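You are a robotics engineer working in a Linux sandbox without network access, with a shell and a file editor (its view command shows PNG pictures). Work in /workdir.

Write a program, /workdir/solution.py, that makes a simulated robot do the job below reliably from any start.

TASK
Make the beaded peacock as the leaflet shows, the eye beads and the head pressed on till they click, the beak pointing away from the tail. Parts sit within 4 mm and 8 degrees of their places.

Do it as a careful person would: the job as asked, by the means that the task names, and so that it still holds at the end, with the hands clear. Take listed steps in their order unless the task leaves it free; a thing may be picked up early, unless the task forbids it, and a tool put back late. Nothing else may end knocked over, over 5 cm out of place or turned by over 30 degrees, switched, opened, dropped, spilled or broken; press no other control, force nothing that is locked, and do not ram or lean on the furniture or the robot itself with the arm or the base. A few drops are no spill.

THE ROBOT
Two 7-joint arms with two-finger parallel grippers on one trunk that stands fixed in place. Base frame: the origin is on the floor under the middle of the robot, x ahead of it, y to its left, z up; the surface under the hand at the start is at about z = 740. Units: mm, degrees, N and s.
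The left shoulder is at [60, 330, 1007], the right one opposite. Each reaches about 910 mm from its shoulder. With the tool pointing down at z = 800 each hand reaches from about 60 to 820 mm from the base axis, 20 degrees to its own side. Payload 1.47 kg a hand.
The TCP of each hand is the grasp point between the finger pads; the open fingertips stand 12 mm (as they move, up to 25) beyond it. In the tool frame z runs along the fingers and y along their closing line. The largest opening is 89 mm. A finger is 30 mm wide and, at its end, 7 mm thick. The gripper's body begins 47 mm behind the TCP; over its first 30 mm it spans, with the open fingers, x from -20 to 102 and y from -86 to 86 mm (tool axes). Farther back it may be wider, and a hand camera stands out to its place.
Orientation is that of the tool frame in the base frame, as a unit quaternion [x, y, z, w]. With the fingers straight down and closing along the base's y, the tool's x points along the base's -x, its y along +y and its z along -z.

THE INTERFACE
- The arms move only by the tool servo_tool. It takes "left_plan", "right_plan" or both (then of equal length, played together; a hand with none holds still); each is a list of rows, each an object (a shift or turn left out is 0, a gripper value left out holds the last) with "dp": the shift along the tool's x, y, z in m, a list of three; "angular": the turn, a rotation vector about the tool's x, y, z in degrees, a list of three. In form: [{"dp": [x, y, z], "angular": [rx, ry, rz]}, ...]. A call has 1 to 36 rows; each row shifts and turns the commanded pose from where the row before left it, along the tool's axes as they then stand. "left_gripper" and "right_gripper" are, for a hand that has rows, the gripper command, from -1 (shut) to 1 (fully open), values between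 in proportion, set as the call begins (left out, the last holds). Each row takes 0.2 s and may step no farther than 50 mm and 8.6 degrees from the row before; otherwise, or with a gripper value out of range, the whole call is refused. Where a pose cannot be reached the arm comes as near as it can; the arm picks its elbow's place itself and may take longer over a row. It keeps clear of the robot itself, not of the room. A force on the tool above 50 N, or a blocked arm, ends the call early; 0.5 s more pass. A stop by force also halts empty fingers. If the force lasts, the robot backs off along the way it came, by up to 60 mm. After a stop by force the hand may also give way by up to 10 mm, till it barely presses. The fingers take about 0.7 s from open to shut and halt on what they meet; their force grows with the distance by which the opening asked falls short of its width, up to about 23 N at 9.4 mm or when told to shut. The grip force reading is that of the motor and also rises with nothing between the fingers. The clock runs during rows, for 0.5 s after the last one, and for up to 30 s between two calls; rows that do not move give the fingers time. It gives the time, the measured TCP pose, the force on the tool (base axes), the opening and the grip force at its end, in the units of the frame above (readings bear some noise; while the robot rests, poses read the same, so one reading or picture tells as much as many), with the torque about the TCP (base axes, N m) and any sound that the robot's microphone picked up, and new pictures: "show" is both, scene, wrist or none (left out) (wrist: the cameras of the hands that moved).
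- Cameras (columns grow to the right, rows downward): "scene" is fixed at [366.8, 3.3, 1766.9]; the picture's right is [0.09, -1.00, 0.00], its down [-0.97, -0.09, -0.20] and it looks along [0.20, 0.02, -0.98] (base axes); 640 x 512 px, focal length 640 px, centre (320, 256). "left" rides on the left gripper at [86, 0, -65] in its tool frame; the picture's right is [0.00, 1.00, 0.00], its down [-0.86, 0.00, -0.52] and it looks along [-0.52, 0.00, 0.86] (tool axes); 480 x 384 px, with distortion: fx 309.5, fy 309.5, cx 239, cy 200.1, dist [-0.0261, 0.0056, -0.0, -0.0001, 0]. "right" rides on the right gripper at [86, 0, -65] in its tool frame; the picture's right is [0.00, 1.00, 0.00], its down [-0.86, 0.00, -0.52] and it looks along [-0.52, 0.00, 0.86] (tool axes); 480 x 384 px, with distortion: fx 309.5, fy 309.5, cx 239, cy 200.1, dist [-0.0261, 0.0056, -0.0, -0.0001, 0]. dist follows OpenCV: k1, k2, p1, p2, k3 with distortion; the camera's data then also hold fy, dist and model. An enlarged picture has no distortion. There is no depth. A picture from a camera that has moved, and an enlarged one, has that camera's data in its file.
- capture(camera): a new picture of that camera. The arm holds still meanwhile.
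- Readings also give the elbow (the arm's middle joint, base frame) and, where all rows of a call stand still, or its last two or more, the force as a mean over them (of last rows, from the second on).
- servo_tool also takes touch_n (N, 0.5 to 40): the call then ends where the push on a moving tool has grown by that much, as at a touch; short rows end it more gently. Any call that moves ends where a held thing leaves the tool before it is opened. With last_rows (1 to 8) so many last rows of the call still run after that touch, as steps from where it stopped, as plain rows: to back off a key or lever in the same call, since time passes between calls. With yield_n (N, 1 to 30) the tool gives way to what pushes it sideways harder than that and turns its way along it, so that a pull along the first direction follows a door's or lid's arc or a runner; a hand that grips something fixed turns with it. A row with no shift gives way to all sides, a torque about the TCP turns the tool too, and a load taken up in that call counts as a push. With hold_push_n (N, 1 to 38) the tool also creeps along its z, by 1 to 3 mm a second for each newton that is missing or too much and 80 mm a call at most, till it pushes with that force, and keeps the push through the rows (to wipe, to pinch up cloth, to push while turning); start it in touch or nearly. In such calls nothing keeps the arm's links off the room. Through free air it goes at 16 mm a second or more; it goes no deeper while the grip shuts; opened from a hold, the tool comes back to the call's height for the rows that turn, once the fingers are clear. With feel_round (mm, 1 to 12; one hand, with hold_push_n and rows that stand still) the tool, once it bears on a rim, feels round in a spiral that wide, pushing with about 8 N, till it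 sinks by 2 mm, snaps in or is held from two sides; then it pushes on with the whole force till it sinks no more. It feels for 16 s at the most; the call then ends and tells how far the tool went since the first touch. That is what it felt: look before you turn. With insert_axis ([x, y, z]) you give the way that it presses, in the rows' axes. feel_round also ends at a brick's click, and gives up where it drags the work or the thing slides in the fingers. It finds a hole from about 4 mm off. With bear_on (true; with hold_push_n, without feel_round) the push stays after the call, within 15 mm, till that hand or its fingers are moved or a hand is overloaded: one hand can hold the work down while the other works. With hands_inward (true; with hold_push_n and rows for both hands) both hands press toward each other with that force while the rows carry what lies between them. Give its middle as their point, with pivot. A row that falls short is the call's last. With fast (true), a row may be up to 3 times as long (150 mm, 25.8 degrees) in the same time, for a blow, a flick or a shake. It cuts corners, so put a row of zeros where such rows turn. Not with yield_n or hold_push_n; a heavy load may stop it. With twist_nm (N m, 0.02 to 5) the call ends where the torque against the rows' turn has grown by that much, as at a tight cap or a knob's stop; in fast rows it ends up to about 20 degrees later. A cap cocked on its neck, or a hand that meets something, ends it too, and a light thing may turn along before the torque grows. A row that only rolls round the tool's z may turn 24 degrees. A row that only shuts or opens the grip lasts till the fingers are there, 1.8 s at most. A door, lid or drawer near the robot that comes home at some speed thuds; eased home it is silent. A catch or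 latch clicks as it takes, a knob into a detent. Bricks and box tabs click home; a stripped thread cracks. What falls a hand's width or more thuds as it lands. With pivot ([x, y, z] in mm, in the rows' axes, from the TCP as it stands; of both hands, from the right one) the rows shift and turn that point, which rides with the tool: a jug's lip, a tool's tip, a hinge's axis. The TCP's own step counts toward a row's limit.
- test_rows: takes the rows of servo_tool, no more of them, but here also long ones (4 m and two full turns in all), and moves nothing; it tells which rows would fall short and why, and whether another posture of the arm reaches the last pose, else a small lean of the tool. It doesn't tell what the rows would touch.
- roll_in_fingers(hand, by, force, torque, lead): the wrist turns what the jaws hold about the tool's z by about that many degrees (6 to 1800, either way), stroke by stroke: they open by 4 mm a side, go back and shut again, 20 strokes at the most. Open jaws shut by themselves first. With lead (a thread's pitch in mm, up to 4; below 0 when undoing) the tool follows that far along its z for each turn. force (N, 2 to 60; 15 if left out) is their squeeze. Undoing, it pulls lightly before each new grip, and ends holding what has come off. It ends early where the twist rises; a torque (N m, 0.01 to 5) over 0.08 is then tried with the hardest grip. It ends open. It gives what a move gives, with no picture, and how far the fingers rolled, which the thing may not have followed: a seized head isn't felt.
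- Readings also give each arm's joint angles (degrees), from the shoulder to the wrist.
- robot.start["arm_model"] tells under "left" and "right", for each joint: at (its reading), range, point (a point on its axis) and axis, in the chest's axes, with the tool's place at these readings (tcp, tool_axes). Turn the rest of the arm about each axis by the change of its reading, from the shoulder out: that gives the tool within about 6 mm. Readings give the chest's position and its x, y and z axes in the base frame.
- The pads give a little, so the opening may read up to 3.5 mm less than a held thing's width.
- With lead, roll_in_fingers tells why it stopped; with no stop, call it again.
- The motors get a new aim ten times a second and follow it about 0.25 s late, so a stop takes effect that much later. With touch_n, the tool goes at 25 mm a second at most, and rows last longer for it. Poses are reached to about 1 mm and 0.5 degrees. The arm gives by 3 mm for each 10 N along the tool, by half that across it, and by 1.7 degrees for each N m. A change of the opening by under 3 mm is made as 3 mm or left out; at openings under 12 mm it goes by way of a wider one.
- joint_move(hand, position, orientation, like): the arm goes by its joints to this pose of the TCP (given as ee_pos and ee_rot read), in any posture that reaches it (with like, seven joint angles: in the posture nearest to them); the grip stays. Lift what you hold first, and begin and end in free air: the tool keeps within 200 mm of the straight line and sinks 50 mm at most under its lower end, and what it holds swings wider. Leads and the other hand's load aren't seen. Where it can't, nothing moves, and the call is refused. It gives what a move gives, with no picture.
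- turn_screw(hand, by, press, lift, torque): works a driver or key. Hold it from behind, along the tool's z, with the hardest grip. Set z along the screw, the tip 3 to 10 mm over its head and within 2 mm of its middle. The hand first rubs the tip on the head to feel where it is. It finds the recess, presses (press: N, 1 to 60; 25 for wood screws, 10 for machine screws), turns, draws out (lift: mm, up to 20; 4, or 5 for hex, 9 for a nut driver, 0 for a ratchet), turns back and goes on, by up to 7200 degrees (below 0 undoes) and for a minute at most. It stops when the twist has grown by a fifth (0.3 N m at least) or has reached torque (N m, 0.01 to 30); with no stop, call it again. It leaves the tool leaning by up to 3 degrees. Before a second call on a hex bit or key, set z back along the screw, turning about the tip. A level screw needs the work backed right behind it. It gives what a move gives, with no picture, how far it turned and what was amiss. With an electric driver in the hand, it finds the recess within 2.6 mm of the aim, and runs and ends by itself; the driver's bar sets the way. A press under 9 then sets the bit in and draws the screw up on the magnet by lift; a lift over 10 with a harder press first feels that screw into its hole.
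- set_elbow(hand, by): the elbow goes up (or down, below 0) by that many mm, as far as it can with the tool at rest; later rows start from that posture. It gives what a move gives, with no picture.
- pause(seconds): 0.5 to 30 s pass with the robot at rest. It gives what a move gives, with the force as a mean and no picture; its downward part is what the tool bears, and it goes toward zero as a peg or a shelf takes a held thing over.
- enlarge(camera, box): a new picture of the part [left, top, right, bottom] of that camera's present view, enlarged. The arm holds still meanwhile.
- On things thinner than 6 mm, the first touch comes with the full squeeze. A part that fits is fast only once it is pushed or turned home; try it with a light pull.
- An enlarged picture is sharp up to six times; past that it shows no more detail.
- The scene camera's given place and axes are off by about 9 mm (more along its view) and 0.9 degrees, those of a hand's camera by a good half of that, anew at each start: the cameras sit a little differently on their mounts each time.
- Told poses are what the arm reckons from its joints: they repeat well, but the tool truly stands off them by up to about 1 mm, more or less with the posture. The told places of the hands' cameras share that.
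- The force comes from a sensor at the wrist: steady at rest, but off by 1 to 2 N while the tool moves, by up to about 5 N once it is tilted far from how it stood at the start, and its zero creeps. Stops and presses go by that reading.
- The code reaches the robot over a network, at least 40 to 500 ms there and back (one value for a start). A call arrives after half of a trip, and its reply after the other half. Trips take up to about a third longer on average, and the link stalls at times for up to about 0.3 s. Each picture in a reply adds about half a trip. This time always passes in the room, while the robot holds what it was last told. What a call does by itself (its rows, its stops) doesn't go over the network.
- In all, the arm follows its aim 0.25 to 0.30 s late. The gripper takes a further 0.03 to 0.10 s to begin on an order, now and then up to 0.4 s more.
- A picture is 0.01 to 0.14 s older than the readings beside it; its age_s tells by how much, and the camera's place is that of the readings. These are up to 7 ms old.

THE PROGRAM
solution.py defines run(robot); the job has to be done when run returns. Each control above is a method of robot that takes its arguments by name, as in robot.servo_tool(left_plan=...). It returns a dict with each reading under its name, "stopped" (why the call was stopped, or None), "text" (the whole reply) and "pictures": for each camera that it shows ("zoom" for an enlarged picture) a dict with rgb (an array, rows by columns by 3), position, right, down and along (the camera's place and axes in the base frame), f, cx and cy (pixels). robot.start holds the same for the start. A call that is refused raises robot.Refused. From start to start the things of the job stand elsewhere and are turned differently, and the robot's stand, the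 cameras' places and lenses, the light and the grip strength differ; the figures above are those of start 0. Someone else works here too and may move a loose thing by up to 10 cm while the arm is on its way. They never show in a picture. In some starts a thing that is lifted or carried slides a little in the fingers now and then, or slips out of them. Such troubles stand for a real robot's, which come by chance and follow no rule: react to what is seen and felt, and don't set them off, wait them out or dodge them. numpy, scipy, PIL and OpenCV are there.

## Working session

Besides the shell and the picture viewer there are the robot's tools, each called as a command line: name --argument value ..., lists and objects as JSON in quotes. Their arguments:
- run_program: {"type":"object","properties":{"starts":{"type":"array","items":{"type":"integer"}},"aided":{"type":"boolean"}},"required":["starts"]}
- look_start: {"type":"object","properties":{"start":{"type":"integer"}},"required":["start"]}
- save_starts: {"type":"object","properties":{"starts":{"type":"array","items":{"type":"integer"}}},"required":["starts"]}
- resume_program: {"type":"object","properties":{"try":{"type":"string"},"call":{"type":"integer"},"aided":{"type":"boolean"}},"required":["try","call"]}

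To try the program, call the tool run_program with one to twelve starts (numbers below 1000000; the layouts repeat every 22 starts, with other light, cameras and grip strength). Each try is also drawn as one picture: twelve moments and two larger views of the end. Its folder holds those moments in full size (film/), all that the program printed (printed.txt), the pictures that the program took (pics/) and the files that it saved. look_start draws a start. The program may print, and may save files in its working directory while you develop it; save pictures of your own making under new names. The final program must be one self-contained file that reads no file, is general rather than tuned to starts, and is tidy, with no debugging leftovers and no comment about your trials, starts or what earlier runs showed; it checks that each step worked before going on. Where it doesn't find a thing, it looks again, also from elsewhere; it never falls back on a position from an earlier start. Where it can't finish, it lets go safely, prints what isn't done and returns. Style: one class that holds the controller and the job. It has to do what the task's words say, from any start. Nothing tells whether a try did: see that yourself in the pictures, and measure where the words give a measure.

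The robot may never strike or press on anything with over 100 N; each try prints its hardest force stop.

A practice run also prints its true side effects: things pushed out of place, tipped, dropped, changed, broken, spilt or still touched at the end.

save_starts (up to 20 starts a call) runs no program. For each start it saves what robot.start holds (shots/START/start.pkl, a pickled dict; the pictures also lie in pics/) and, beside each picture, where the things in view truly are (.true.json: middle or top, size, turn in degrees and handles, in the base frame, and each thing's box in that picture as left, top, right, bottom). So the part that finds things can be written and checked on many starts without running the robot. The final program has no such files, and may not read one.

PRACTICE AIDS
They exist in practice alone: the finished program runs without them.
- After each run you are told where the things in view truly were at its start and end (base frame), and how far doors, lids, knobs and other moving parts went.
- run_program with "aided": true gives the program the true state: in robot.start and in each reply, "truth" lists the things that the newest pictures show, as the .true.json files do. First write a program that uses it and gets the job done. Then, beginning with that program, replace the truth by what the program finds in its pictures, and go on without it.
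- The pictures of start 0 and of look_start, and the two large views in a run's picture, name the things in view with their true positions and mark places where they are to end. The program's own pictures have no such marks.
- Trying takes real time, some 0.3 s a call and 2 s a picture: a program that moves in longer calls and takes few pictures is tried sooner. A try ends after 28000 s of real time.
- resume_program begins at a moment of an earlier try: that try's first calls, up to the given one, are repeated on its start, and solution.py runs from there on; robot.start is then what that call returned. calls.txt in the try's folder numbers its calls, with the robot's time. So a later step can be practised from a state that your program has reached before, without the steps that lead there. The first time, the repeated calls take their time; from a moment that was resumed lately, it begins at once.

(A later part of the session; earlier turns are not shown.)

```bash
cd /workdir && cat src/e_move.py src/f_see.py
```

```text
    # ---------------------------------------------------------------- motion

    def pose(self, hand):
        return np.array(self.now[hand + "_ee_pos"], float), Rotation.from_quat(self.now[hand + "_ee_rot"]).as_matrix()

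    def joints(self, hand):
        return np.array(self.now[hand + "_joint angles"], float)

    def opening(self, hand):
        return self.now[hand + "_opening"]

    def force(self, hand):
        return np.array(self.now[hand + "_wrist_force"], float)

    def note(self, hand, reply, p, R):
        """Takes in a reply. Rows count from the commanded pose, which a stop or a shortfall resets."""
        self.now = reply
        self.heard += str(reply.get("heard") or "")
        at, axes = self.pose(hand)
        slack = 2.5 + 0.4 * length(self.force(hand))
        kept = not reply["stopped"] and length(at - p) < slack and length(turn_vector(axes @ R.T)) < slack / 2
        self.aim[hand] = (p, R) if kept else (at, axes)
        return kept

    def follow(self, hand, points, turns, opening=None, **options):
        """Moves the tool through a row of poses; tells whether it got to the last."""
        start, axes = self.aim[hand]
        before = np.vstack([axes[None], turns[:-1]]).transpose(0, 2, 1)
        shifts, swings = apply(before, np.diff(points, axis=0, prepend=[start])) / 1000, turn_vector(before @ turns)
        options[hand + "_plan"] = [{"dp": dp.tolist(), "angular": swing.tolist()} for dp, swing in zip(shifts, swings)]
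        if opening is not None:
            options[hand + "_gripper"] = float(np.clip(opening / 44.5 - 1, -1, 1))
        try:
            return self.note(hand, self.robot.servo_tool(**options), points[-1], turns[-1])
        except self.robot.Refused:
            return False

    def glide(self, hand, p, R=None, step=40.0, **options):
        """Moves the tool in a straight line, by about `step` a row."""
        start, axes = self.aim[hand]
        swing = turn_vector(axes.T @ (axes if R is None else R))
        count = int(np.clip(np.ceil(max(length(p - start) / step, length(swing) / 7)), 1, 36))
        shares = np.arange(1, count + 1)[:, None] / count
        return self.follow(hand, start + shares * (p - start), axes @ turn(shares * swing), **options)

    def shift(self, hand, by, **options):
        return self.glide(hand, self.aim[hand][0] + by, **options)

    def steer(self, hand, p, R, **options):
        """Glides so that the measured pose, not the commanded one, ends at (p, R)."""
        (at, axes), (aim, aim_axes) = self.pose(hand), self.aim[hand]
        return self.glide(hand, aim + p - at, R @ axes.T @ aim_axes, **options)

    def set_opening(self, hand, opening):
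        """Opens or shuts the fingers and waits till they stand."""
        for _ in range(4):
            before = self.opening(hand)
            self.follow(hand, *(np.array([value] * 4) for value in self.aim[hand]), opening=opening)
            if (abs(self.opening(hand) - opening) < 2 or abs(self.opening(hand) - before) < 1
                    or self.now[hand + "_gripper_force"] > 15):
                break

    def surroundings(self, hand):
        """The obstacles for a moving arm, the other arm and its load among them."""
        world, other = self.obstacles(), OTHER[hand]
        balls = [world.balls, self.arm_balls(other, self.joints(other)[None])[0], placed(HAND_BALLS, *self.pose(other))]
        if self.held[other]:
            balls.append(placed(FILLING[self.held[other].kind], *self.carried(other)))
        world.balls = np.vstack(balls)
        return world

    def carried(self, hand):
        """The pose of the part in a hand."""
        (p, R), (offset, axes) = self.pose(hand), self.held[hand].grip
        return p + R @ offset, R @ axes

    def freedom(self, hand, world, q, p, R):
        """The least gap between the world and the arm, its gripper and its load, along a path."""
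        gap = np.minimum(self.clearance(world, p, R, self.opening(hand)),
                         self.ball_clearance(world, self.arm_balls(hand, q)) + 15)
        load = self.held[hand]
        if load:
            gap = np.minimum(gap, self.ball_clearance(world, placed(placed(FILLING[load.kind], *load.grip), p, R)))
        return gap

    def exits(self, hand, world, q, p, R):
        """Points in the open that the tool reaches from p in a free, straight line."""
        inward = unit((self.arms[hand].points[0] - p) * [1, 1, 0])
        ways = [Z, -R[:, 2], unit(Z + 0.7 * inward), unit(Z - R[:, 2])]
        if self.held[hand]:
            ways.append(R @ self.held[hand].grip[1][:, 2])
        distances = np.r_[0:40:8, 40:200:20]
        found = {}
        for way in ways:
            points, axes = p + np.outer(distances, way), np.tile(R, (len(distances), 1, 1))
            angles, strain = self.inverse(hand, points, axes, q)
            gap = self.freedom(hand, world, angles, points, axes)
            free = np.cumprod((gap > min(gap[0] - 0.5, 4)) & (np.isfinite(strain) | (distances == 0)))
            clear = np.flatnonzero(free & (gap > OPEN_AIR))
            for i in clear[[0, len(clear) // 3, -1]] if len(clear) else []:
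                found[tuple(points[i].round())] = Record(distance=distances[i], p=points[i], q=angles[i])
        return list(found.values())

    def swing_is_free(self, hand, world, start, end):
        """Whether the straight way between two postures stays in the open, or at least makes for it."""
        q = np.linspace(start, end, int(abs(end - start).max() / 3) + 8)
        p, R = self.forward(hand, q)[:2]
        gap = self.freedom(hand, world, q, p, R)
        return (gap > np.minimum(OPEN_AIR - 6, gap[0] - 1 + 0.2 * length(p - p[0]))).all()

    def detours(self, hand, start, end):
        """Postures to go by on the way between two others: home, and places above and short of the straight way."""
        q = start + np.repeat([0.5, 0.25, 0.75, 0, 1], 6)[:, None] * (end - start)
        p, R = self.forward(hand, q)[:2]
        inward = unit((self.arms[hand].points[0] - p) * [1, 1, 0])
        up, back = np.tile([(70, 0), (70, 80), (0, 120), (150, 0), (150, 120), (80, 200)], (5, 1)).T[..., None]
        q, strain = self.inverse(hand, p + up * Z + back * inward, R, q)
        return [*q[np.isfinite(strain)], self.arms[hand].home.q]

    def swing(self, hand, q):
        """Goes straight by the joints to a posture, in stages so short that the arm keeps to that way."""
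        start = self.joints(hand)
        stages = np.linspace(start, q, int(abs(q - start).max() / 70) + 2)
        for last, stage in zip(stages, stages[1:]):
            p, R = self.forward(hand, np.linspace(last, stage, 37)[1:])[:2]
            try:
                reply = self.robot.joint_move(hand=hand, position=p[-1].tolist(), like=stage.tolist(),
                                              orientation=Rotation.from_matrix(R[-1]).as_quat().tolist())
                there = self.note(hand, reply, p[-1], R[-1])
            except self.robot.Refused:
                there = self.follow(hand, p, R)
            if not there:
                return False
        return True

    def travel(self, hand, p, R, q):
        """Brings the tool to a pose: straight out into the open, across by the joints, and straight in."""
        world, here = self.surroundings(hand), self.joints(hand)
        outs = self.exits(hand, world, here, *self.aim[hand]) or [Record(distance=0, q=here)]
        pairs = sorted(((out, into) for out in outs for into in self.exits(hand, world, q, p, R)),
                       key=lambda pair: pair[0].distance + pair[1].distance)
        routes = [(out, [], into) for out, into in pairs[:40]]
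        routes += [(out, [via], into) for out, into in pairs[::max(1, len(pairs) // 3)]
                   for via in self.detours(hand, out.q, into.q)]
        for out, vias, into in routes:
            stops = [out.q, *vias, into.q]
            if all(self.swing_is_free(hand, world, a, b) for a, b in zip(stops, stops[1:])):
                return ((not out.distance or self.glide(hand, out.p))
                        and all(self.swing(hand, stop) for stop in stops[1:])
                        and (not into.distance or self.glide(hand, p, R, step=5, touch_n=8)))
        return False

    def go_home(self, hand):
        home = self.arms[hand].home
        return length(self.pose(hand)[0] - home.p) < 5 or self.travel(hand, home.p, home.R, home.q)

    def clear_hands(self, hands=HANDS):
        """Brings hands home. Where one is hemmed in, the other gives way, and then it feels its way up."""
        for attempt in range(4):
            stuck = [hand for hand in hands if not self.go_home(hand)]
            if not stuck:
                return
            self.go_home(OTHER[stuck[0]])
            if attempt:
                self.shift(stuck[0], 30 * Z - 15 * self.pose(stuck[0])[1][:, 2], step=5, touch_n=6)

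    # ---------------------------------------------------------------- placing the cameras

    def camera(self, hand, p, R):
        """The place and axes (right, down, along) of a hand's camera at a tool pose."""
        place, axes = self.mounts[hand]
        return p + R @ place, R @ axes

    def bring_camera(self, hand, target, distances, cost_of, slopes=(20, 35, 50, 65, 80), keep_clear=()):
        """Points the hand's camera at the target from the free place whose `cost_of` is least."""
        ways = np.array([turn(Z, float(a)) @ turn(Y, 90.0 - slope) @ Z for slope in slopes
                         for a in range(0, 360, 15 if slope < 60 else 30)])
        eyes = np.vstack([target + d * ways for d in distances])
        cost = cost_of(eyes) + np.where(length(eyes - self.arms[hand].points[0]) < 860, 0, np.inf)
        order = np.argsort(cost)[:np.isfinite(cost).sum()]
        world, rolls = self.surroundings(hand), np.arange(0, 360, 45.0)
        world.balls = np.vstack([world.balls, *keep_clear])
        place, axes = self.mounts[hand]
        options = []
        for first in range(0, len(order), 60):
            batch = order[first:first + 60]
            if len(options) > 8 and cost[batch[0]] > min(option[0] for option in options) - 0.7:
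                break
            R = (frame(target - eyes[batch], Y)[:, None] @ turn(Z, rolls) @ turn(X, -4.0) @ axes.T).reshape(-1, 3, 3)
            p, price = np.repeat(eyes[batch], len(rolls), 0) - R @ place, np.repeat(cost[batch], len(rolls))
            keep = (R[:, 2, 2] < 0.1) & (self.ball_clearance(world, placed(HAND_BALLS, p, R)) > 0)
            if keep.any():
                p, R, price = p[keep], R[keep], price[keep]
                q, strain = self.inverse(hand, p, R)
                price += strain + abs(q - self.joints(hand)).max(1) / 150
                free = np.isfinite(price) & (self.freedom(hand, world, q, p, R) > OPEN_AIR + 3)
                options += zip(price[free], p[free], R[free], q[free])
        options.sort(key=lambda option: option[0])
        return any(self.travel(hand, *option[1:]) for option in options[:18:3])

    # ---------------------------------------------------------------- seeing

    def look(self, hand, target=None, size=None):
        """A view from a hand's camera: all of it, or enlarged to be `size` high about the target."""
        box = np.array([0, 0, 480, 384])
        if target is not None:
            eye, axes = self.camera(hand, *self.pose(hand))
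            pixel, span = project(Record(eye=eye, axes=axes, f=310.0, centre=np.array([240, 196])), target)
            half = np.array([5, 4]) * int(np.clip(size / span / 8, 10, 48))
            middle = np.clip(pixel.round().astype(int), half, box[2:] - half)
            box = np.r_[middle - half, middle + half]
        picture = self.robot.enlarge(camera=hand, box=box.tolist())["pictures"]["zoom"]
        view = self.develop(hand, picture, {side: (*self.pose(side), self.opening(side)) for side in HANDS})
        for side in HANDS:
            for pixels in silhouette(view, self.held[side].kind, *self.carried(side)) if self.held[side] else []:
                paint(view.clear, pixels.mean(0) + 1.3 * (pixels - pixels.mean(0)), 0)
        return view

    def develop(self, hand, picture, grippers):
        """Makes a view of a picture. A camera's first picture is mostly table, and sets its white balance."""
        image = cv2.GaussianBlur(picture["rgb"].astype(np.float32), (0, 0), 0.7)
        image /= self.greys.setdefault(hand, np.median(image[:250].reshape(-1, 3), 0))
        view = Record(hand=hand, tool=grippers[hand][:2], image=image, maps=colour_maps(image), f=picture["f"],
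                      centre=np.array([picture["cx"], picture["cy"]]), clear=np.full(image.shape[:2], 255, np.uint8),
                      blocks=[block for gripper in grippers.values() for block in hand_blocks(*gripper)])
        view.eye, view.axes = self.camera(hand, *view.tool)
        for p, R, low, high in view.blocks:
            pixels, span = project(view, p + corners(low - 3, high + 3) @ R.T)
            if span.min() * view.f > 15:
                paint(view.clear, pixels, 0)
        return view

    @staticmethod
    def expect(thing, shift, twist, pivot=None, axes=np.eye(3)):
        """Sets how far a thing may be off its present pose: mm along the axes, and degrees about them."""
        spread = np.r_[np.broadcast_to(shift, 3), np.radians(np.broadcast_to(twist, 3))]
        thing.prior = Record(p=thing.p, R=thing.R, pivot=thing.p if pivot is None else pivot, axes=axes, spread=spread,
                             reach=1.5 + 2.5 * np.max(shift) + 0.9 * np.max(twist))

    def fit(self, views, things, reaches, calibrate=False, without=()):
        """Moves things till their outlines lie on the edges in the views, searching within each reach in turn.

        Each view may shift a little, as the arm stands off its told pose; with `calibrate` the cameras' mounts
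        move too. Each thing gets the counts of its outline's points that each view shows and that it confirms."""
        first_view, first_mount = 6 * len(things), 6 * len(things) + 3 * len(views)
        loose = np.tile([6, 6, 8, 0.012, 0.012, 0.012], 2) if calibrate else np.full(12, 1e-6)
        nudges = [0.5 if calibrate else 0.3 + length(view.eye - things[0].p) / 500 for view in views]
        spread = np.concatenate([thing.prior.spread for thing in things] + [np.repeat(nudges, 3), loose])
        state, mounts = np.zeros(len(spread)), dict(self.mounts)
        for i, thing in enumerate(things):
            prior, twist = thing.prior, thing.R @ thing.prior.R.T
            moved = thing.p - prior.pivot - twist @ (prior.p - prior.pivot)
            state[6 * i:6 * i + 6] = np.r_[moved @ prior.axes, np.radians(turn_vector(twist)) @ prior.axes]
        eyes = [thing for thing in things if thing.kind == "eye"]
        for reach in reaches:
            for eye in eyes if reach >= 3 else ():
                roll = turn(Z, match_pattern(views, eye.p[None], eye.R[None])[2][0])
                eye.R, eye.prior.R = eye.R @ roll, eye.prior.R @ roll
            world = self.obstacles([*things, *without])
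            world.balls = np.vstack([world.balls[world.balls[:, 3] > 1]] + [
                placed(FILLING[thing.kind], thing.p, thing.R) for thing in things if thing.kind in FILLING])
            boxes = [box for box in world.boxes if box[3][2] < 50]
            blocks = []
            for k, view in enumerate(views):
                view.eye, view.axes = self.camera(view.hand, *view.tool)
                view.eye = view.eye + state[first_view + 3 * k:][:3]
                for i, thing in enumerate(things):
                    points, normals, offsets, noise, strength = self.edges_of(
                        view, thing, Record(balls=world.balls, boxes=boxes + view.blocks), min(reach, thing.prior.reach))
                    J = np.zeros((len(points), len(state)))
                    lever = points - thing.prior.pivot - thing.prior.axes @ state[6 * i:][:3]
                    J[:, 6 * i:6 * i + 6] = np.c_[normals @ thing.prior.axes, np.cross(lever, normals) @ thing.prior.axes]
                    J[:, first_view + 3 * k:][:, :3] = -normals
                    J[:, first_mount + 6 * HANDS.index(view.hand):][:, :6] = -np.c_[
                        normals @ view.axes, np.cross(points - view.eye, normals) @ view.axes]
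                    blocks.append((J, offsets, noise, strength, np.full(len(points), i * len(views) + k)))
            J, offsets, noise, strength, owner = (np.concatenate(column) for column in zip(*blocks))
            error = np.zeros(len(J))
            for _ in range(6):
                weight = strength / (1 + (error / np.maximum(noise, reach / 6)) ** 2) ** 2 / (2 * noise) ** 2
                normal = J.T @ (weight[:, None] * J) + np.diag(spread ** -2)
                step = np.linalg.solve(normal, J.T @ (weight * offsets) - state / spread ** 2)
                error = offsets - J @ step
            state += step
            for i, thing in enumerate(things):
                prior, (shift, twist) = thing.prior, state[6 * i:6 * i + 6].reshape(2, 3) @ thing.prior.axes.T
                twist = turn(np.degrees(twist))
                thing.p, thing.R = prior.pivot + shift + twist @ (prior.p - prior.pivot), twist @ prior.R
            for hand, (shift, twist) in zip(HANDS, state[first_mount:].reshape(2, 2, 3)):
                place, axes = mounts[hand]
                self.mounts[hand] = place + axes @ shift, axes @ turn(np.degrees(twist))
        agrees = (strength > 0) & (abs(error) < 2.5 * noise)
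        shown, confirmed = (np.bincount(owner, w, len(things) * len(views)).reshape(len(things), -1) for w in (None, agrees))
        root = np.linalg.cholesky(np.linalg.inv(normal))
        for i, thing in enumerate(things):
            thing.shown, thing.confirmed, thing.spread = shown[i], confirmed[i], root[6 * i:6 * i + 6]
        for eye in eyes:
            eye.confirmed *= min(1, match_pattern(views, eye.p[None], eye.R[None])[1][0] / 0.75) ** 2
        for view in views:
            view.eye, view.axes = self.camera(view.hand, *view.tool)

    @staticmethod
    def edges_of(view, thing, world, reach):
        """The visible points of a thing's outline, with the way that each can be measured, and the offset,
        noise and strength of the edge found there."""
        points, normals, pieces = outline(view, thing)
        pixels, span = project(view, points)
        keep = in_picture(view, pixels, 5)
        if keep.any():
            keep[keep] = ~hidden(view.eye, points[keep], world)
        points, normals, pieces, pixels, span = (a[keep] for a in (points, normals, pieces, pixels, span))
        if not len(points):
            return points, points, span, span, span
        colours = np.array([piece.colour for piece in SHAPES[thing.kind]])[pieces]
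        offsets, strength = find_edges(view, pixels, normals, colours, max(reach / span.mean(), 1.5))
        ways = np.c_[normals, -(normals * (pixels - view.centre)).sum(1) / view.f] @ view.axes.T
        noise = np.hypot(0.35 * span, np.where(colours == "dark", 0.4, 0.15))
        return points, ways, offsets * span, noise, np.where(strength > 0.15, strength, 0)

    @staticmethod
    def agreement(thing, views=slice(None)):
        """The share of a fitted thing's visible outline that the views confirm."""
        return thing.confirmed[views].sum() / max(thing.shown[views].sum(), 12)

    @staticmethod
    def explain(views, thing):
        """Takes a thing's pixels out of the search for others."""
        for view in views:
            cover = np.zeros_like(view.free)
            for pixels in silhouette(view, thing.kind, thing.p, thing.R):
                paint(cover, pixels, 1)
            view.free[cover > 0] = 0
            view.seeds[cv2.dilate(cover, np.ones((5, 5), np.uint8)) > 0] = 0

    def begin_search(self, views):
        """Opens the views to a search of the table's top, but for the grippers and the leaflet."""
        for view in views:
            view.free = view.clear.copy()
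            if self.leaflet:
                sheet = corners([0, -LEAFLET_HALF, 4], [0, LEAFLET_HALF, 150]) @ turn(Y, LEAFLET_LEAN).T
                pixels, span = project(view, self.leaflet.p + sheet @ self.leaflet.R.T)
                if span.min() * view.f > 15:
                    paint(view.free, pixels, 0)
            ways = sight_line(view, np.dstack(np.indices(view.free.shape)[::-1]))
            spots = view.eye + ways * (TABLE - view.eye[2]) / np.minimum(ways[..., 2:], -1e-3)
            view.seeds = view.free * (box_gap(spots, *TABLE_TOP) < 0) * (view.axes[2, 2] < -0.6)

    def find_plinth(self, views):
        """The plinth's rough pose, by its gold hub and post, or None."""
        self.begin_search(views)
        for view in views:
            view.free[(view.maps["vivid"] > 110) & (view.maps["gold"] < 110)] = 0
        options = [(0, 0, None, None)]
        for _ in range(4):
            radius, view, pixel = deepest_spot(views, "gold")
            if radius < 4 or max(option[1] for option in options) > 0.5:
                break
            options.append(match(views, "plinth", view.eye, sight_line(view, pixel)))
            cv2.circle(view.seeds, pixel.astype(int), 40, 0, -1)
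        _, share, p, R = max(options, key=lambda option: option[0])
        return Record(kind="plinth", p=p, R=R) if share > 0.15 else None

    def find_furniture(self, views):
        """Finds the leaflet by its pale foot, the boards by their wooden rims, and the cloth by its colour."""
        ends = np.array([[0, -LEAFLET_HALF + 10], [0, LEAFLET_HALF - 10]])
        p, R = find_flat(views, "pale", 1, [(*(ends + [x, 0]), 16, weight) for x, weight in ((9, 1), (-9, -1))],
                         (740, 930), (-250, 300))
        self.leaflet, self.boards = Record(p=p, R=R), []
        for kind, model in BOARDS.items():
            strokes = []
            for inset, width, weight in ((9, 6, -0.5), (1.5, 4, 1)):
                rim = corners(np.r_[inset - model.half, 0], np.r_[model.half - inset, 0])[[0, 2, 6, 4, 0], :2]
                strokes += [(a, b, width, weight) for a, b in zip(rim, rim[1:])]
            strokes += [(low[:2] + 13, high[:2] - 13, 26, 0.2) for low, high in model.blocks]
            p, R = find_flat(views, "wood", BOARD_HEIGHT, strokes, (420, 820), model.side)
            board = Record(kind=kind, p=p, R=R)
            self.expect(board, (5, 5, 0.1), (0.1, 0.1, 3))
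            self.fit(views, [board], (4, 2, 1.5))
            self.boards.append(board)
        self.corner = np.mean([board.p for board in self.boards], 0) * [1, 1, 0] + CORNER + TABLE * Z
        plane, cloth = chart(views, "cloth", 15)
        folds = plane[::10, ::10][cv2.blur(cloth, (15, 15))[::10, ::10] > 130]
        self.cloth = np.c_[folds, np.full(len(folds), 22)]

    def find_parts(self, views):
        """Adds the loose parts that the views show and that are not yet known, thickest first."""
        self.begin_search(views)
        for thing in [self.plinth] + [part for part in self.parts if part.state != "held"]:
            self.explain(views, thing)
        boxes = self.obstacles().boxes
        for _ in range(45):
            radius, view, pixel = deepest_spot(views, "vivid")
            if radius < 3.5 or not self.missing():
                return
            disc = np.zeros_like(view.seeds)
            cv2.circle(disc, pixel.astype(int), int(radius * view.f / (view.eye[2] - TABLE)) + 2, 1, -1)
            view.seeds[disc > 0] = 0
            shares = {name: view.maps[name][disc > 0].mean() for name in ("green", "teal", "blue")}
            colour = "green" if shares["green"] > 30 else max(shares, key=shares.get)
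            options = [match(views, kind, view.eye, sight_line(view, pixel), boxes) + (kind,)
                       for kind in SEED_KINDS[colour] if 0.35 < radius / FILLING[kind][:, 3].max() < 2]
            if not options:
                continue
            _, share, p, R, kind = max(options, key=lambda option: option[0])
            if share > 0.2 and kind in self.missing():
                part = Record(kind=kind, p=p, R=R, state="loose", views=views, rests=0)
                if self.refine(part, views) > 0.4:
                    self.parts.append(part)
                    self.explain(views, part)

    def missing(self):
        return [kind for kind, count in NEEDED.items() if sum(part.kind == kind for part in self.parts) < count]

    def refine(self, part, views):
        """Fits a resting part in each way that it can lie there, and then freely, till one fits well.
        Gives the share of its outline that is confirmed."""
        axis, trials = part.R[:, 2], []

        def attempt(p, R, rise, twists, reaches=(5, 3, 2, 1.5, 1.2)):
            trial = Record(kind=part.kind, p=p, R=R)
            self.expect(trial, (3, 3, rise), twists, axes=frame(Z, axis))
            self.fit(views, [trial], reaches, without=[part])
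            trials.append(trial)
            trials.sort(key=self.agreement, reverse=True)
            return self.agreement(trials[0])

        if axis[2] > 0.9:
            share = attempt(part.p, part.R, 0.7, (3, 3, 15) if part.kind == "quill" else (1.5, 1.5, 15))
        else:
            turns = [part.R] + [frame(axis, Z) @ turn(Z, roll) for roll in HEAD_ROLLS if part.kind == "head"]
            turns += [turn(Z, 180.0) @ R for R in turns if part.kind in ("eye", "head", "quill")]
            for R in turns:
                share = attempt(part.p, R, 1.0, (5, 1.5 if part.kind == "head" else 6, 10))
                if share > 0.8:
                    break
        if part.kind == "eye" and share < 0.7:
            share = attempt(*search_pattern(views, trials[0].p), 3, 15)
        if share < 0.5:
            share = attempt(part.p, trials[0].R, 4, 20, (9, 7, 5, 3, 2, 1.5))
        vars(part).update(vars(trials[0]))
        return share
```

```bash
cd /workdir && sed -n 1,300p src/g_job.py
```

```text
    # ---------------------------------------------------------------- surveying

    def overview(self, hand, target, offset):
        """A view down on a point of the table, or None if the camera cannot get there.

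        The wrist stays on the hand's own side of the camera unless the wall is in its way."""
        world, right = self.surroundings(hand), X if hand == "right" else -X
        for height, sign in ((310, 1), (310, -1), (400, 1), (400, -1)):
            eye = target + offset + height * Z
            eye[1] = max(eye[1], self.corner[1] + 110)
            R = frame(target - eye, sign * right)[None] @ CAMERA_AXES.T
            p = eye - R @ CAMERA_PLACE
            q, strain = self.inverse(hand, p, R)
            if (np.isfinite(strain[0]) and self.freedom(hand, world, q, p, R)[0] > OPEN_AIR
                    and self.travel(hand, p[0], R[0], q[0])):
                return self.look(hand)
        return None

    def sweep(self, x, lean, reach):
        """Overlapping views along a strip across the table."""
        views = []
        for hand, side in zip(HANDS, (1, -1)):
            self.clear_hands([OTHER[hand]])
            for k in range(reach - 1, -1, -1):
                target = np.array([x, 30 + side * (70 + 130 * k), TABLE])
                views.append(self.overview(hand, target, (lean * (-1) ** k - 20) * X))
        return [view for view in views if view]

    def circle(self, hands, target, ways, size):
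        """Views of a target from about each of the given ways, with each of the hands."""
        views = []
        for hand in hands:
            self.clear_hands([OTHER[hand]])
            for way in ways:
                if self.bring_camera(hand, target, (270, 320), slopes=(35, 50, 65),
                                     cost_of=lambda eyes: angle(eyes - target, way) / 10 + length(eyes - target) / 200):
                    views.append(self.look(hand, target, size))
        return views

    def calibrate(self, views):
        """Finds how the cameras sit on their mounts, from views of the plinth from all round."""
        ways = turn(Z, np.array([180.0, 60, -60])) @ turn(Y, 38.0) @ Z
        views = views + self.circle(HANDS[::-1], self.plinth.p + 30 * Z, ways, 250)
        self.expect(self.plinth, (10, 10, 0.3), (0.1, 0.1, 8))
        self.fit(views, [self.plinth], (14, 10, 6, 3, 2, 1.5, 1), calibrate=True)
        self.calibrated = self.agreement(self.plinth) > 0.6
        if not self.calibrated:
            self.mounts = {hand: (CAMERA_PLACE, CAMERA_AXES) for hand in HANDS}

    def face_peacock(self, target, size):
        """Two views of a point of the peacock, from the side of its tail that is easier to see."""
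        hand = min(HANDS, key=lambda hand: length(self.arms[hand].points[0] - target))
        front = self.plinth.R[:, 1] * (1 if self.plinth.R[0, 1] < -0.6 else -1)
        return self.circle([hand], target, turn(Z, np.array([-30.0, 30])) @ front + 0.8 * Z, size)

    def follow_plinth(self, p, R):
        """Moves the parts that are set along with the plinth, which stood at (p, R)."""
        twist = self.plinth.R @ R.T
        for part in self.parts:
            if part.state == "set":
                part.p, part.R = self.plinth.p + twist @ (part.p - p), twist @ part.R

    def place_plinth(self, views):
        """Finds the plinth where it was, or else anew; tells whether it did."""
        old = self.plinth
        for guess in ([lambda: Record(kind="plinth", p=old.p, R=old.R)] if self.calibrated else []) + [
                lambda: self.find_plinth(views)]:
            self.plinth = guess()
            if self.plinth and not self.calibrated:
                self.calibrate(views)
            if self.plinth and self.calibrated:
                self.expect(self.plinth, (5, 5, 0.3), (0.1, 0.1, 5))
                self.fit(views, [self.plinth], (8, 5, 3, 2, 1.5))
                if self.agreement(self.plinth) > 0.5:
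                    if old:
                        self.follow_plinth(old.p, old.R)
                    return True
        self.plinth = old
        return False

    def search_seat(self, kind, slot):
        """Looks whether a part that is missed is on its wire, or the quill in its hole."""
        site = self.site(kind, slot)
        views = self.face_peacock(site.p, 140)
        part = Record(kind=kind, slot=slot, p=site.p, R=site.R, views=views, rests=0)
        if views and self.find_threaded(part, views) > 0.5:
            part.state = "set" if self.sits_right(part) else "threaded"
            self.parts.append(part)

    def check_feathers(self, views):
        """Forgets the feathers that the views show to be gone."""
        for slot in [part.slot for part in self.parts if (part.kind, part.state) == ("quill", "set")]:
            feather = self.feather(slot)
            self.fit(views, [feather], (6, 4, 2), without=feather.riders)
            if feather.shown.sum() > 60 and self.agreement(feather) < 0.15:
                self.forget(*feather.riders)
                self.up_to_date = False

    def survey(self):
        """Looks over the table afresh, and again from elsewhere and farther out while anything is missing."""
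        views, kept = [], [part for part in self.parts if part.state in ("set", "held")]
        for x, lean, reach in ((600, 60, 4), (610, -110, 4), (400, 50, 5), (780, -90, 5)):
            self.clear_hands()
            self.headroom = max([TALLEST] + [part.p[2] + 35 - TABLE for part in kept if part.state == "set"])
            views += self.sweep(x, lean, reach)
            if self.place_plinth(views):
                self.headroom, self.parts = 0, list(kept)
                self.check_feathers(views)
                self.find_furniture(views)
                self.up_to_date = True
                self.find_parts(views)
                if self.undone() and self.undone()[0][0] in self.missing():
                    self.search_seat(*self.undone()[0])
                if not self.missing():
                    break
        if not self.up_to_date:
            raise self.Setback("the plinth is not to be seen")
        self.headroom = 0

    # ---------------------------------------------------------------- taking and carrying

    def forget(self, *parts):
        self.parts = [part for part in self.parts if not any(part is other for other in parts)]

    def lose(self, part, why):
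        """Forgets a part that is not where it was thought to be, and calls for a new survey."""
        self.forget(part)
        self.up_to_date = False
        raise self.Setback(why)

    def check_grip(self, hand):
        part = self.held[hand]
        if part and self.opening(hand) < 0.55 * part.width:
            self.held[hand] = None
            self.lose(part, f"the {part.kind} has left the fingers")

    def reach_for(self, hand, p, R, q, goal):
        """Travels to a pose from which the tool goes on to `goal`, a point that is shunned if this fails."""
        self.clear_hands([OTHER[hand]])
        there = self.travel(hand, p, R, q)
        self.check_grip(hand)
        if not there:
            self.bad_poses.append((hand, goal, R))
            raise self.Setback("the hand did not get there")

    def check_part(self, hand, part):
        """Makes sure from close by that a loose part is where it was, and measures it anew."""
        part.views = part.views + [self.look(hand, part.p, 120)]
        self.refine(part, part.views)
        if part.shown[-1] > 15 and self.agreement(part, -1) < 0.4:
            self.bad_poses.append((hand, part.p, self.pose(hand)[1]))
            self.lose(part, f"the {part.kind} is no longer there")

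    def comb(self, parts):
        """Draws one of these hemmed-in parts into the open."""
        plans = [plan for plan in map(self.plan_combing, parts) if plan]
        if not plans:
            self.lose(parts[0], f"no {parts[0].kind} can be brought to its place")
        plan = min(plans, key=lambda plan: plan.cost)
        hand, part, offset = plan.hand, plan.part, plan.p - plan.part.p
        self.set_opening(hand, plan.opening)
        self.reach_for(hand, plan.p + LIFT * Z, plan.R, plan.q, plan.p)
        self.check_part(hand, part)
        self.steer(hand, part.p + offset + LIFT * Z, plan.R)
        if self.shift(hand, -LIFT * Z, step=4, touch_n=4):
            self.shift(hand, plan.draw, step=2, touch_n=8)
        self.shift(hand, LIFT * Z, step=10)
        self.lose(part, f"the {part.kind} had to be drawn into the open")

    def take(self, plan):
        """Checks from close by that the part lies as planned, and grips it."""
        hand, part, grasps, i = plan.hand, plan.part, self.grasps[plan.part.kind], plan.grasp
        opening, planned = grasps.opening[i], self.gripping_frame(part)
        p, R = part.p + planned @ grasps.p[i], planned @ grasps.R[i]
        above = p + self.lift_of(part)
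        wide = self.clearance(self.obstacles(), above[None], R[None], 55)[0] > 12
        self.glide(hand, self.aim[hand][0], opening=55 if wide else opening)
        self.reach_for(hand, above, R, plan.q, p)
        self.check_part(hand, part)
        found, way = frame(part.R[:, 2], planned[:, 0]), self.lift_of(part)
        one = Record(p=grasps.p[[i]] + 0.5 * found[2], R=grasps.R[[i]], opening=grasps.opening[[i]] - 1)
        cost = self.holding_costs(hand, self.obstacles(), one, part.p, found, way)[0]
        turned = length(turn_vector((part.R if part.kind == "head" else found) @ planned.T))
        if turned > 22 or not np.isfinite(cost[0]):
            raise self.Setback(f"the {part.kind} needs another grasp")
        p, R = part.p + found @ grasps.p[i], found @ grasps.R[i]
        self.glide(hand, p + 0.9 * way, R, opening=opening)
        if abs(self.opening(hand) - opening) > 4:
            self.set_opening(hand, opening)
        self.steer(hand, p, R, step=5, touch_n=5)
        if length(self.pose(hand)[0] - p) < 3:
            self.set_opening(hand, 0)
        at, axes = self.pose(hand)
        if not -4 < self.opening(hand) - grasps.width[i] < 2.5 or self.opening(hand) < 2:
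            self.set_opening(hand, opening)
            self.shift(hand, way, step=15)
            self.bad_poses.append((hand, p, R))
            self.lose(part, f"the fingers did not close on the {part.kind}")
        part.grip = (part.p - at) @ axes * [1, 0, 1], R.T @ part.R
        part.state, part.width, part.opening, self.held[hand] = "held", grasps.width[i], opening, part
        part.pinch, part.tries = part.grip[0] + part.grip[1][:, 2] * grasps.height[i], 0

    def placings(self, hand, site):
        """The tool's poses that put the held part at a site, as it is turned about its axis: (costs, p, R, q)."""
        part = self.held[hand]
        R = turn(Z, np.arange(0, 1 if part.kind == "head" else 360, 7.5)) @ part.grip[1].T
        ways = Record(p=-R @ part.grip[0], R=R, opening=np.full(len(R), part.opening))
        cost, q = self.holding_costs(hand, self.obstacles(), ways, site.p, site.R, site.way)
        return cost, site.p + ways.p @ site.R.T, site.R @ R, q

    def carry(self, hand, site):
        """Brings the held part to the start of its way into a site."""
        cost, p, R, q = self.placings(hand, site)
        best = np.argmin(cost)
        if not np.isfinite(cost[best]):
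            self.held[hand].tries += GRIP_TRIES
            raise self.Setback("the part cannot be placed in this grip")
        self.reach_for(hand, p[best] + site.way, R[best], q[best], p[best])

    def release(self, hand, state):
        """Opens the fingers and gives the part that they held."""
        part = self.held[hand]
        part.p, part.R = self.carried(hand)
        self.set_opening(hand, part.opening)
        part.state, part.views, part.rests, self.held[hand] = state, [], part.rests + 1, None
        return part

    def draw_back(self, hand):
        self.shift(hand, -40 * self.pose(hand)[1][:, 2], step=12)

    def put_down(self, hand, rest):
        """Sets the held part on the table, for a new grip."""
        self.carry(hand, rest)
        self.shift(hand, -rest.way + 8 * Z, step=10)
        self.shift(hand, -17 * Z, step=2, touch_n=3)
        self.check_grip(hand)
        part = self.release(hand, "loose")
        self.draw_back(hand)
        part.p[2] = resting_height(part.kind, part.R)
        self.check_part(hand, part)

    def free_hand(self, hand):
        """Sets down whatever the hand holds, in any way that it can."""
        for rest in self.rest_sites(self.held[hand]):
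            if np.isfinite(self.placings(hand, rest)[0].min()):
                return self.put_down(hand, rest)
        p, R = self.pose(hand)
        self.clear_hands([OTHER[hand]])
        self.travel(hand, rest.p + 80 * Z, R, self.inverse(hand, rest.p[None] + 80 * Z, R[None])[0][0])
        self.shift(hand, (TABLE - self.pose(hand)[0][2]) * Z, step=5, touch_n=3)
        self.shift(hand, 2 * Z)
        part = self.release(hand, "loose")
        self.draw_back(hand)
        self.lose(part, f"the {part.kind} was set down as it came")

    # ---------------------------------------------------------------- fitting the parts

    def feather(self, slot):
        """A quill with its beads as one thing, expected upright in its hole."""
        riders, seat = [part for part in self.parts if part.state == "set" and part.slot == slot], self.site("quill", slot)
        riders.sort(key=lambda part: ALONG[part.kind])
        feather = Record(kind=" ".join(part.kind for part in riders), p=seat.p, R=seat.R, riders=riders)
        self.expect(feather, (0.7, 0.7, 0.5), (1.5, 1.5, 0.1), seat.p - 40 * seat.R[:, 2], seat.R)
        return feather

    @staticmethod
    def lean_with(feather):
        """Moves a feather's parts to where it is."""
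        for part in feather.riders:
            part.p, part.R = feather.p + ALONG[part.kind] * feather.R[:, 2], feather.R

    def watch(self, hand, site, host, views):
        """Brings the other hand's camera to where it tells the most about how the held part stands to its site."""
        p, R = self.pose(hand)
        tools, turns = np.array([p, p - site.way, p - site.way - 40 * R[:, 2]]), np.tile(R, (3, 1, 1))
        arm = self.arm_balls(hand, self.inverse(hand, tools, turns, self.joints(hand))[0])
        part, world = self.held[hand], self.obstacles()
        balls = [world.balls[world.balls[:, 3] > 1], arm[0] - [0, 0, 0, 10], placed(FILLING[part.kind], part.p, part.R)]
        world = Record(balls=np.vstack(balls), boxes=world.boxes + hand_blocks(p, R, self.opening(hand)))

        def knowledge(eye):
            view, doubt = Record(eye=eye, axes=frame(site.mouth - eye), f=700.0, centre=np.zeros(2)), 0.04 * np.eye(3)
            for thing, known in ((part, 0.6), (host, 0.1)):
                points, normals, _ = outline(view, thing)
                ways = normals[(length(points - site.mouth) < 55) & ~hidden(eye, points, world)] @ view.axes[:, :2].T
                doubt = doubt + np.linalg.inv(0.5 * ways.T @ ways + known * np.eye(3))
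            return site.R.T @ np.linalg.inv(doubt) @ site.R

        def cost_of(eyes):
            known = np.diag([0.1, 0.1, 1]) + sum(knowledge(view.eye) for view in views)
            doubt = np.linalg.inv([known + knowledge(eye) for eye in eyes[:len(eyes) // 3]] * 3)
            apart = np.min([angle(eyes - site.mouth, view.eye - site.mouth) for view in views], 0)
            return (5 * np.sqrt(doubt[:, 0, 0] + doubt[:, 1, 1]) + length(eyes - site.mouth) / 200
                    + np.where(apart < 18, np.inf, 0))

        return self.bring_camera(OTHER[hand], site.mouth + 5 * site.axis, (250, 320, 400), cost_of,
                                 keep_clear=[*arm, *placed(HAND_BALLS, tools, turns)])

    def sight_in(self, hand, slot):
```

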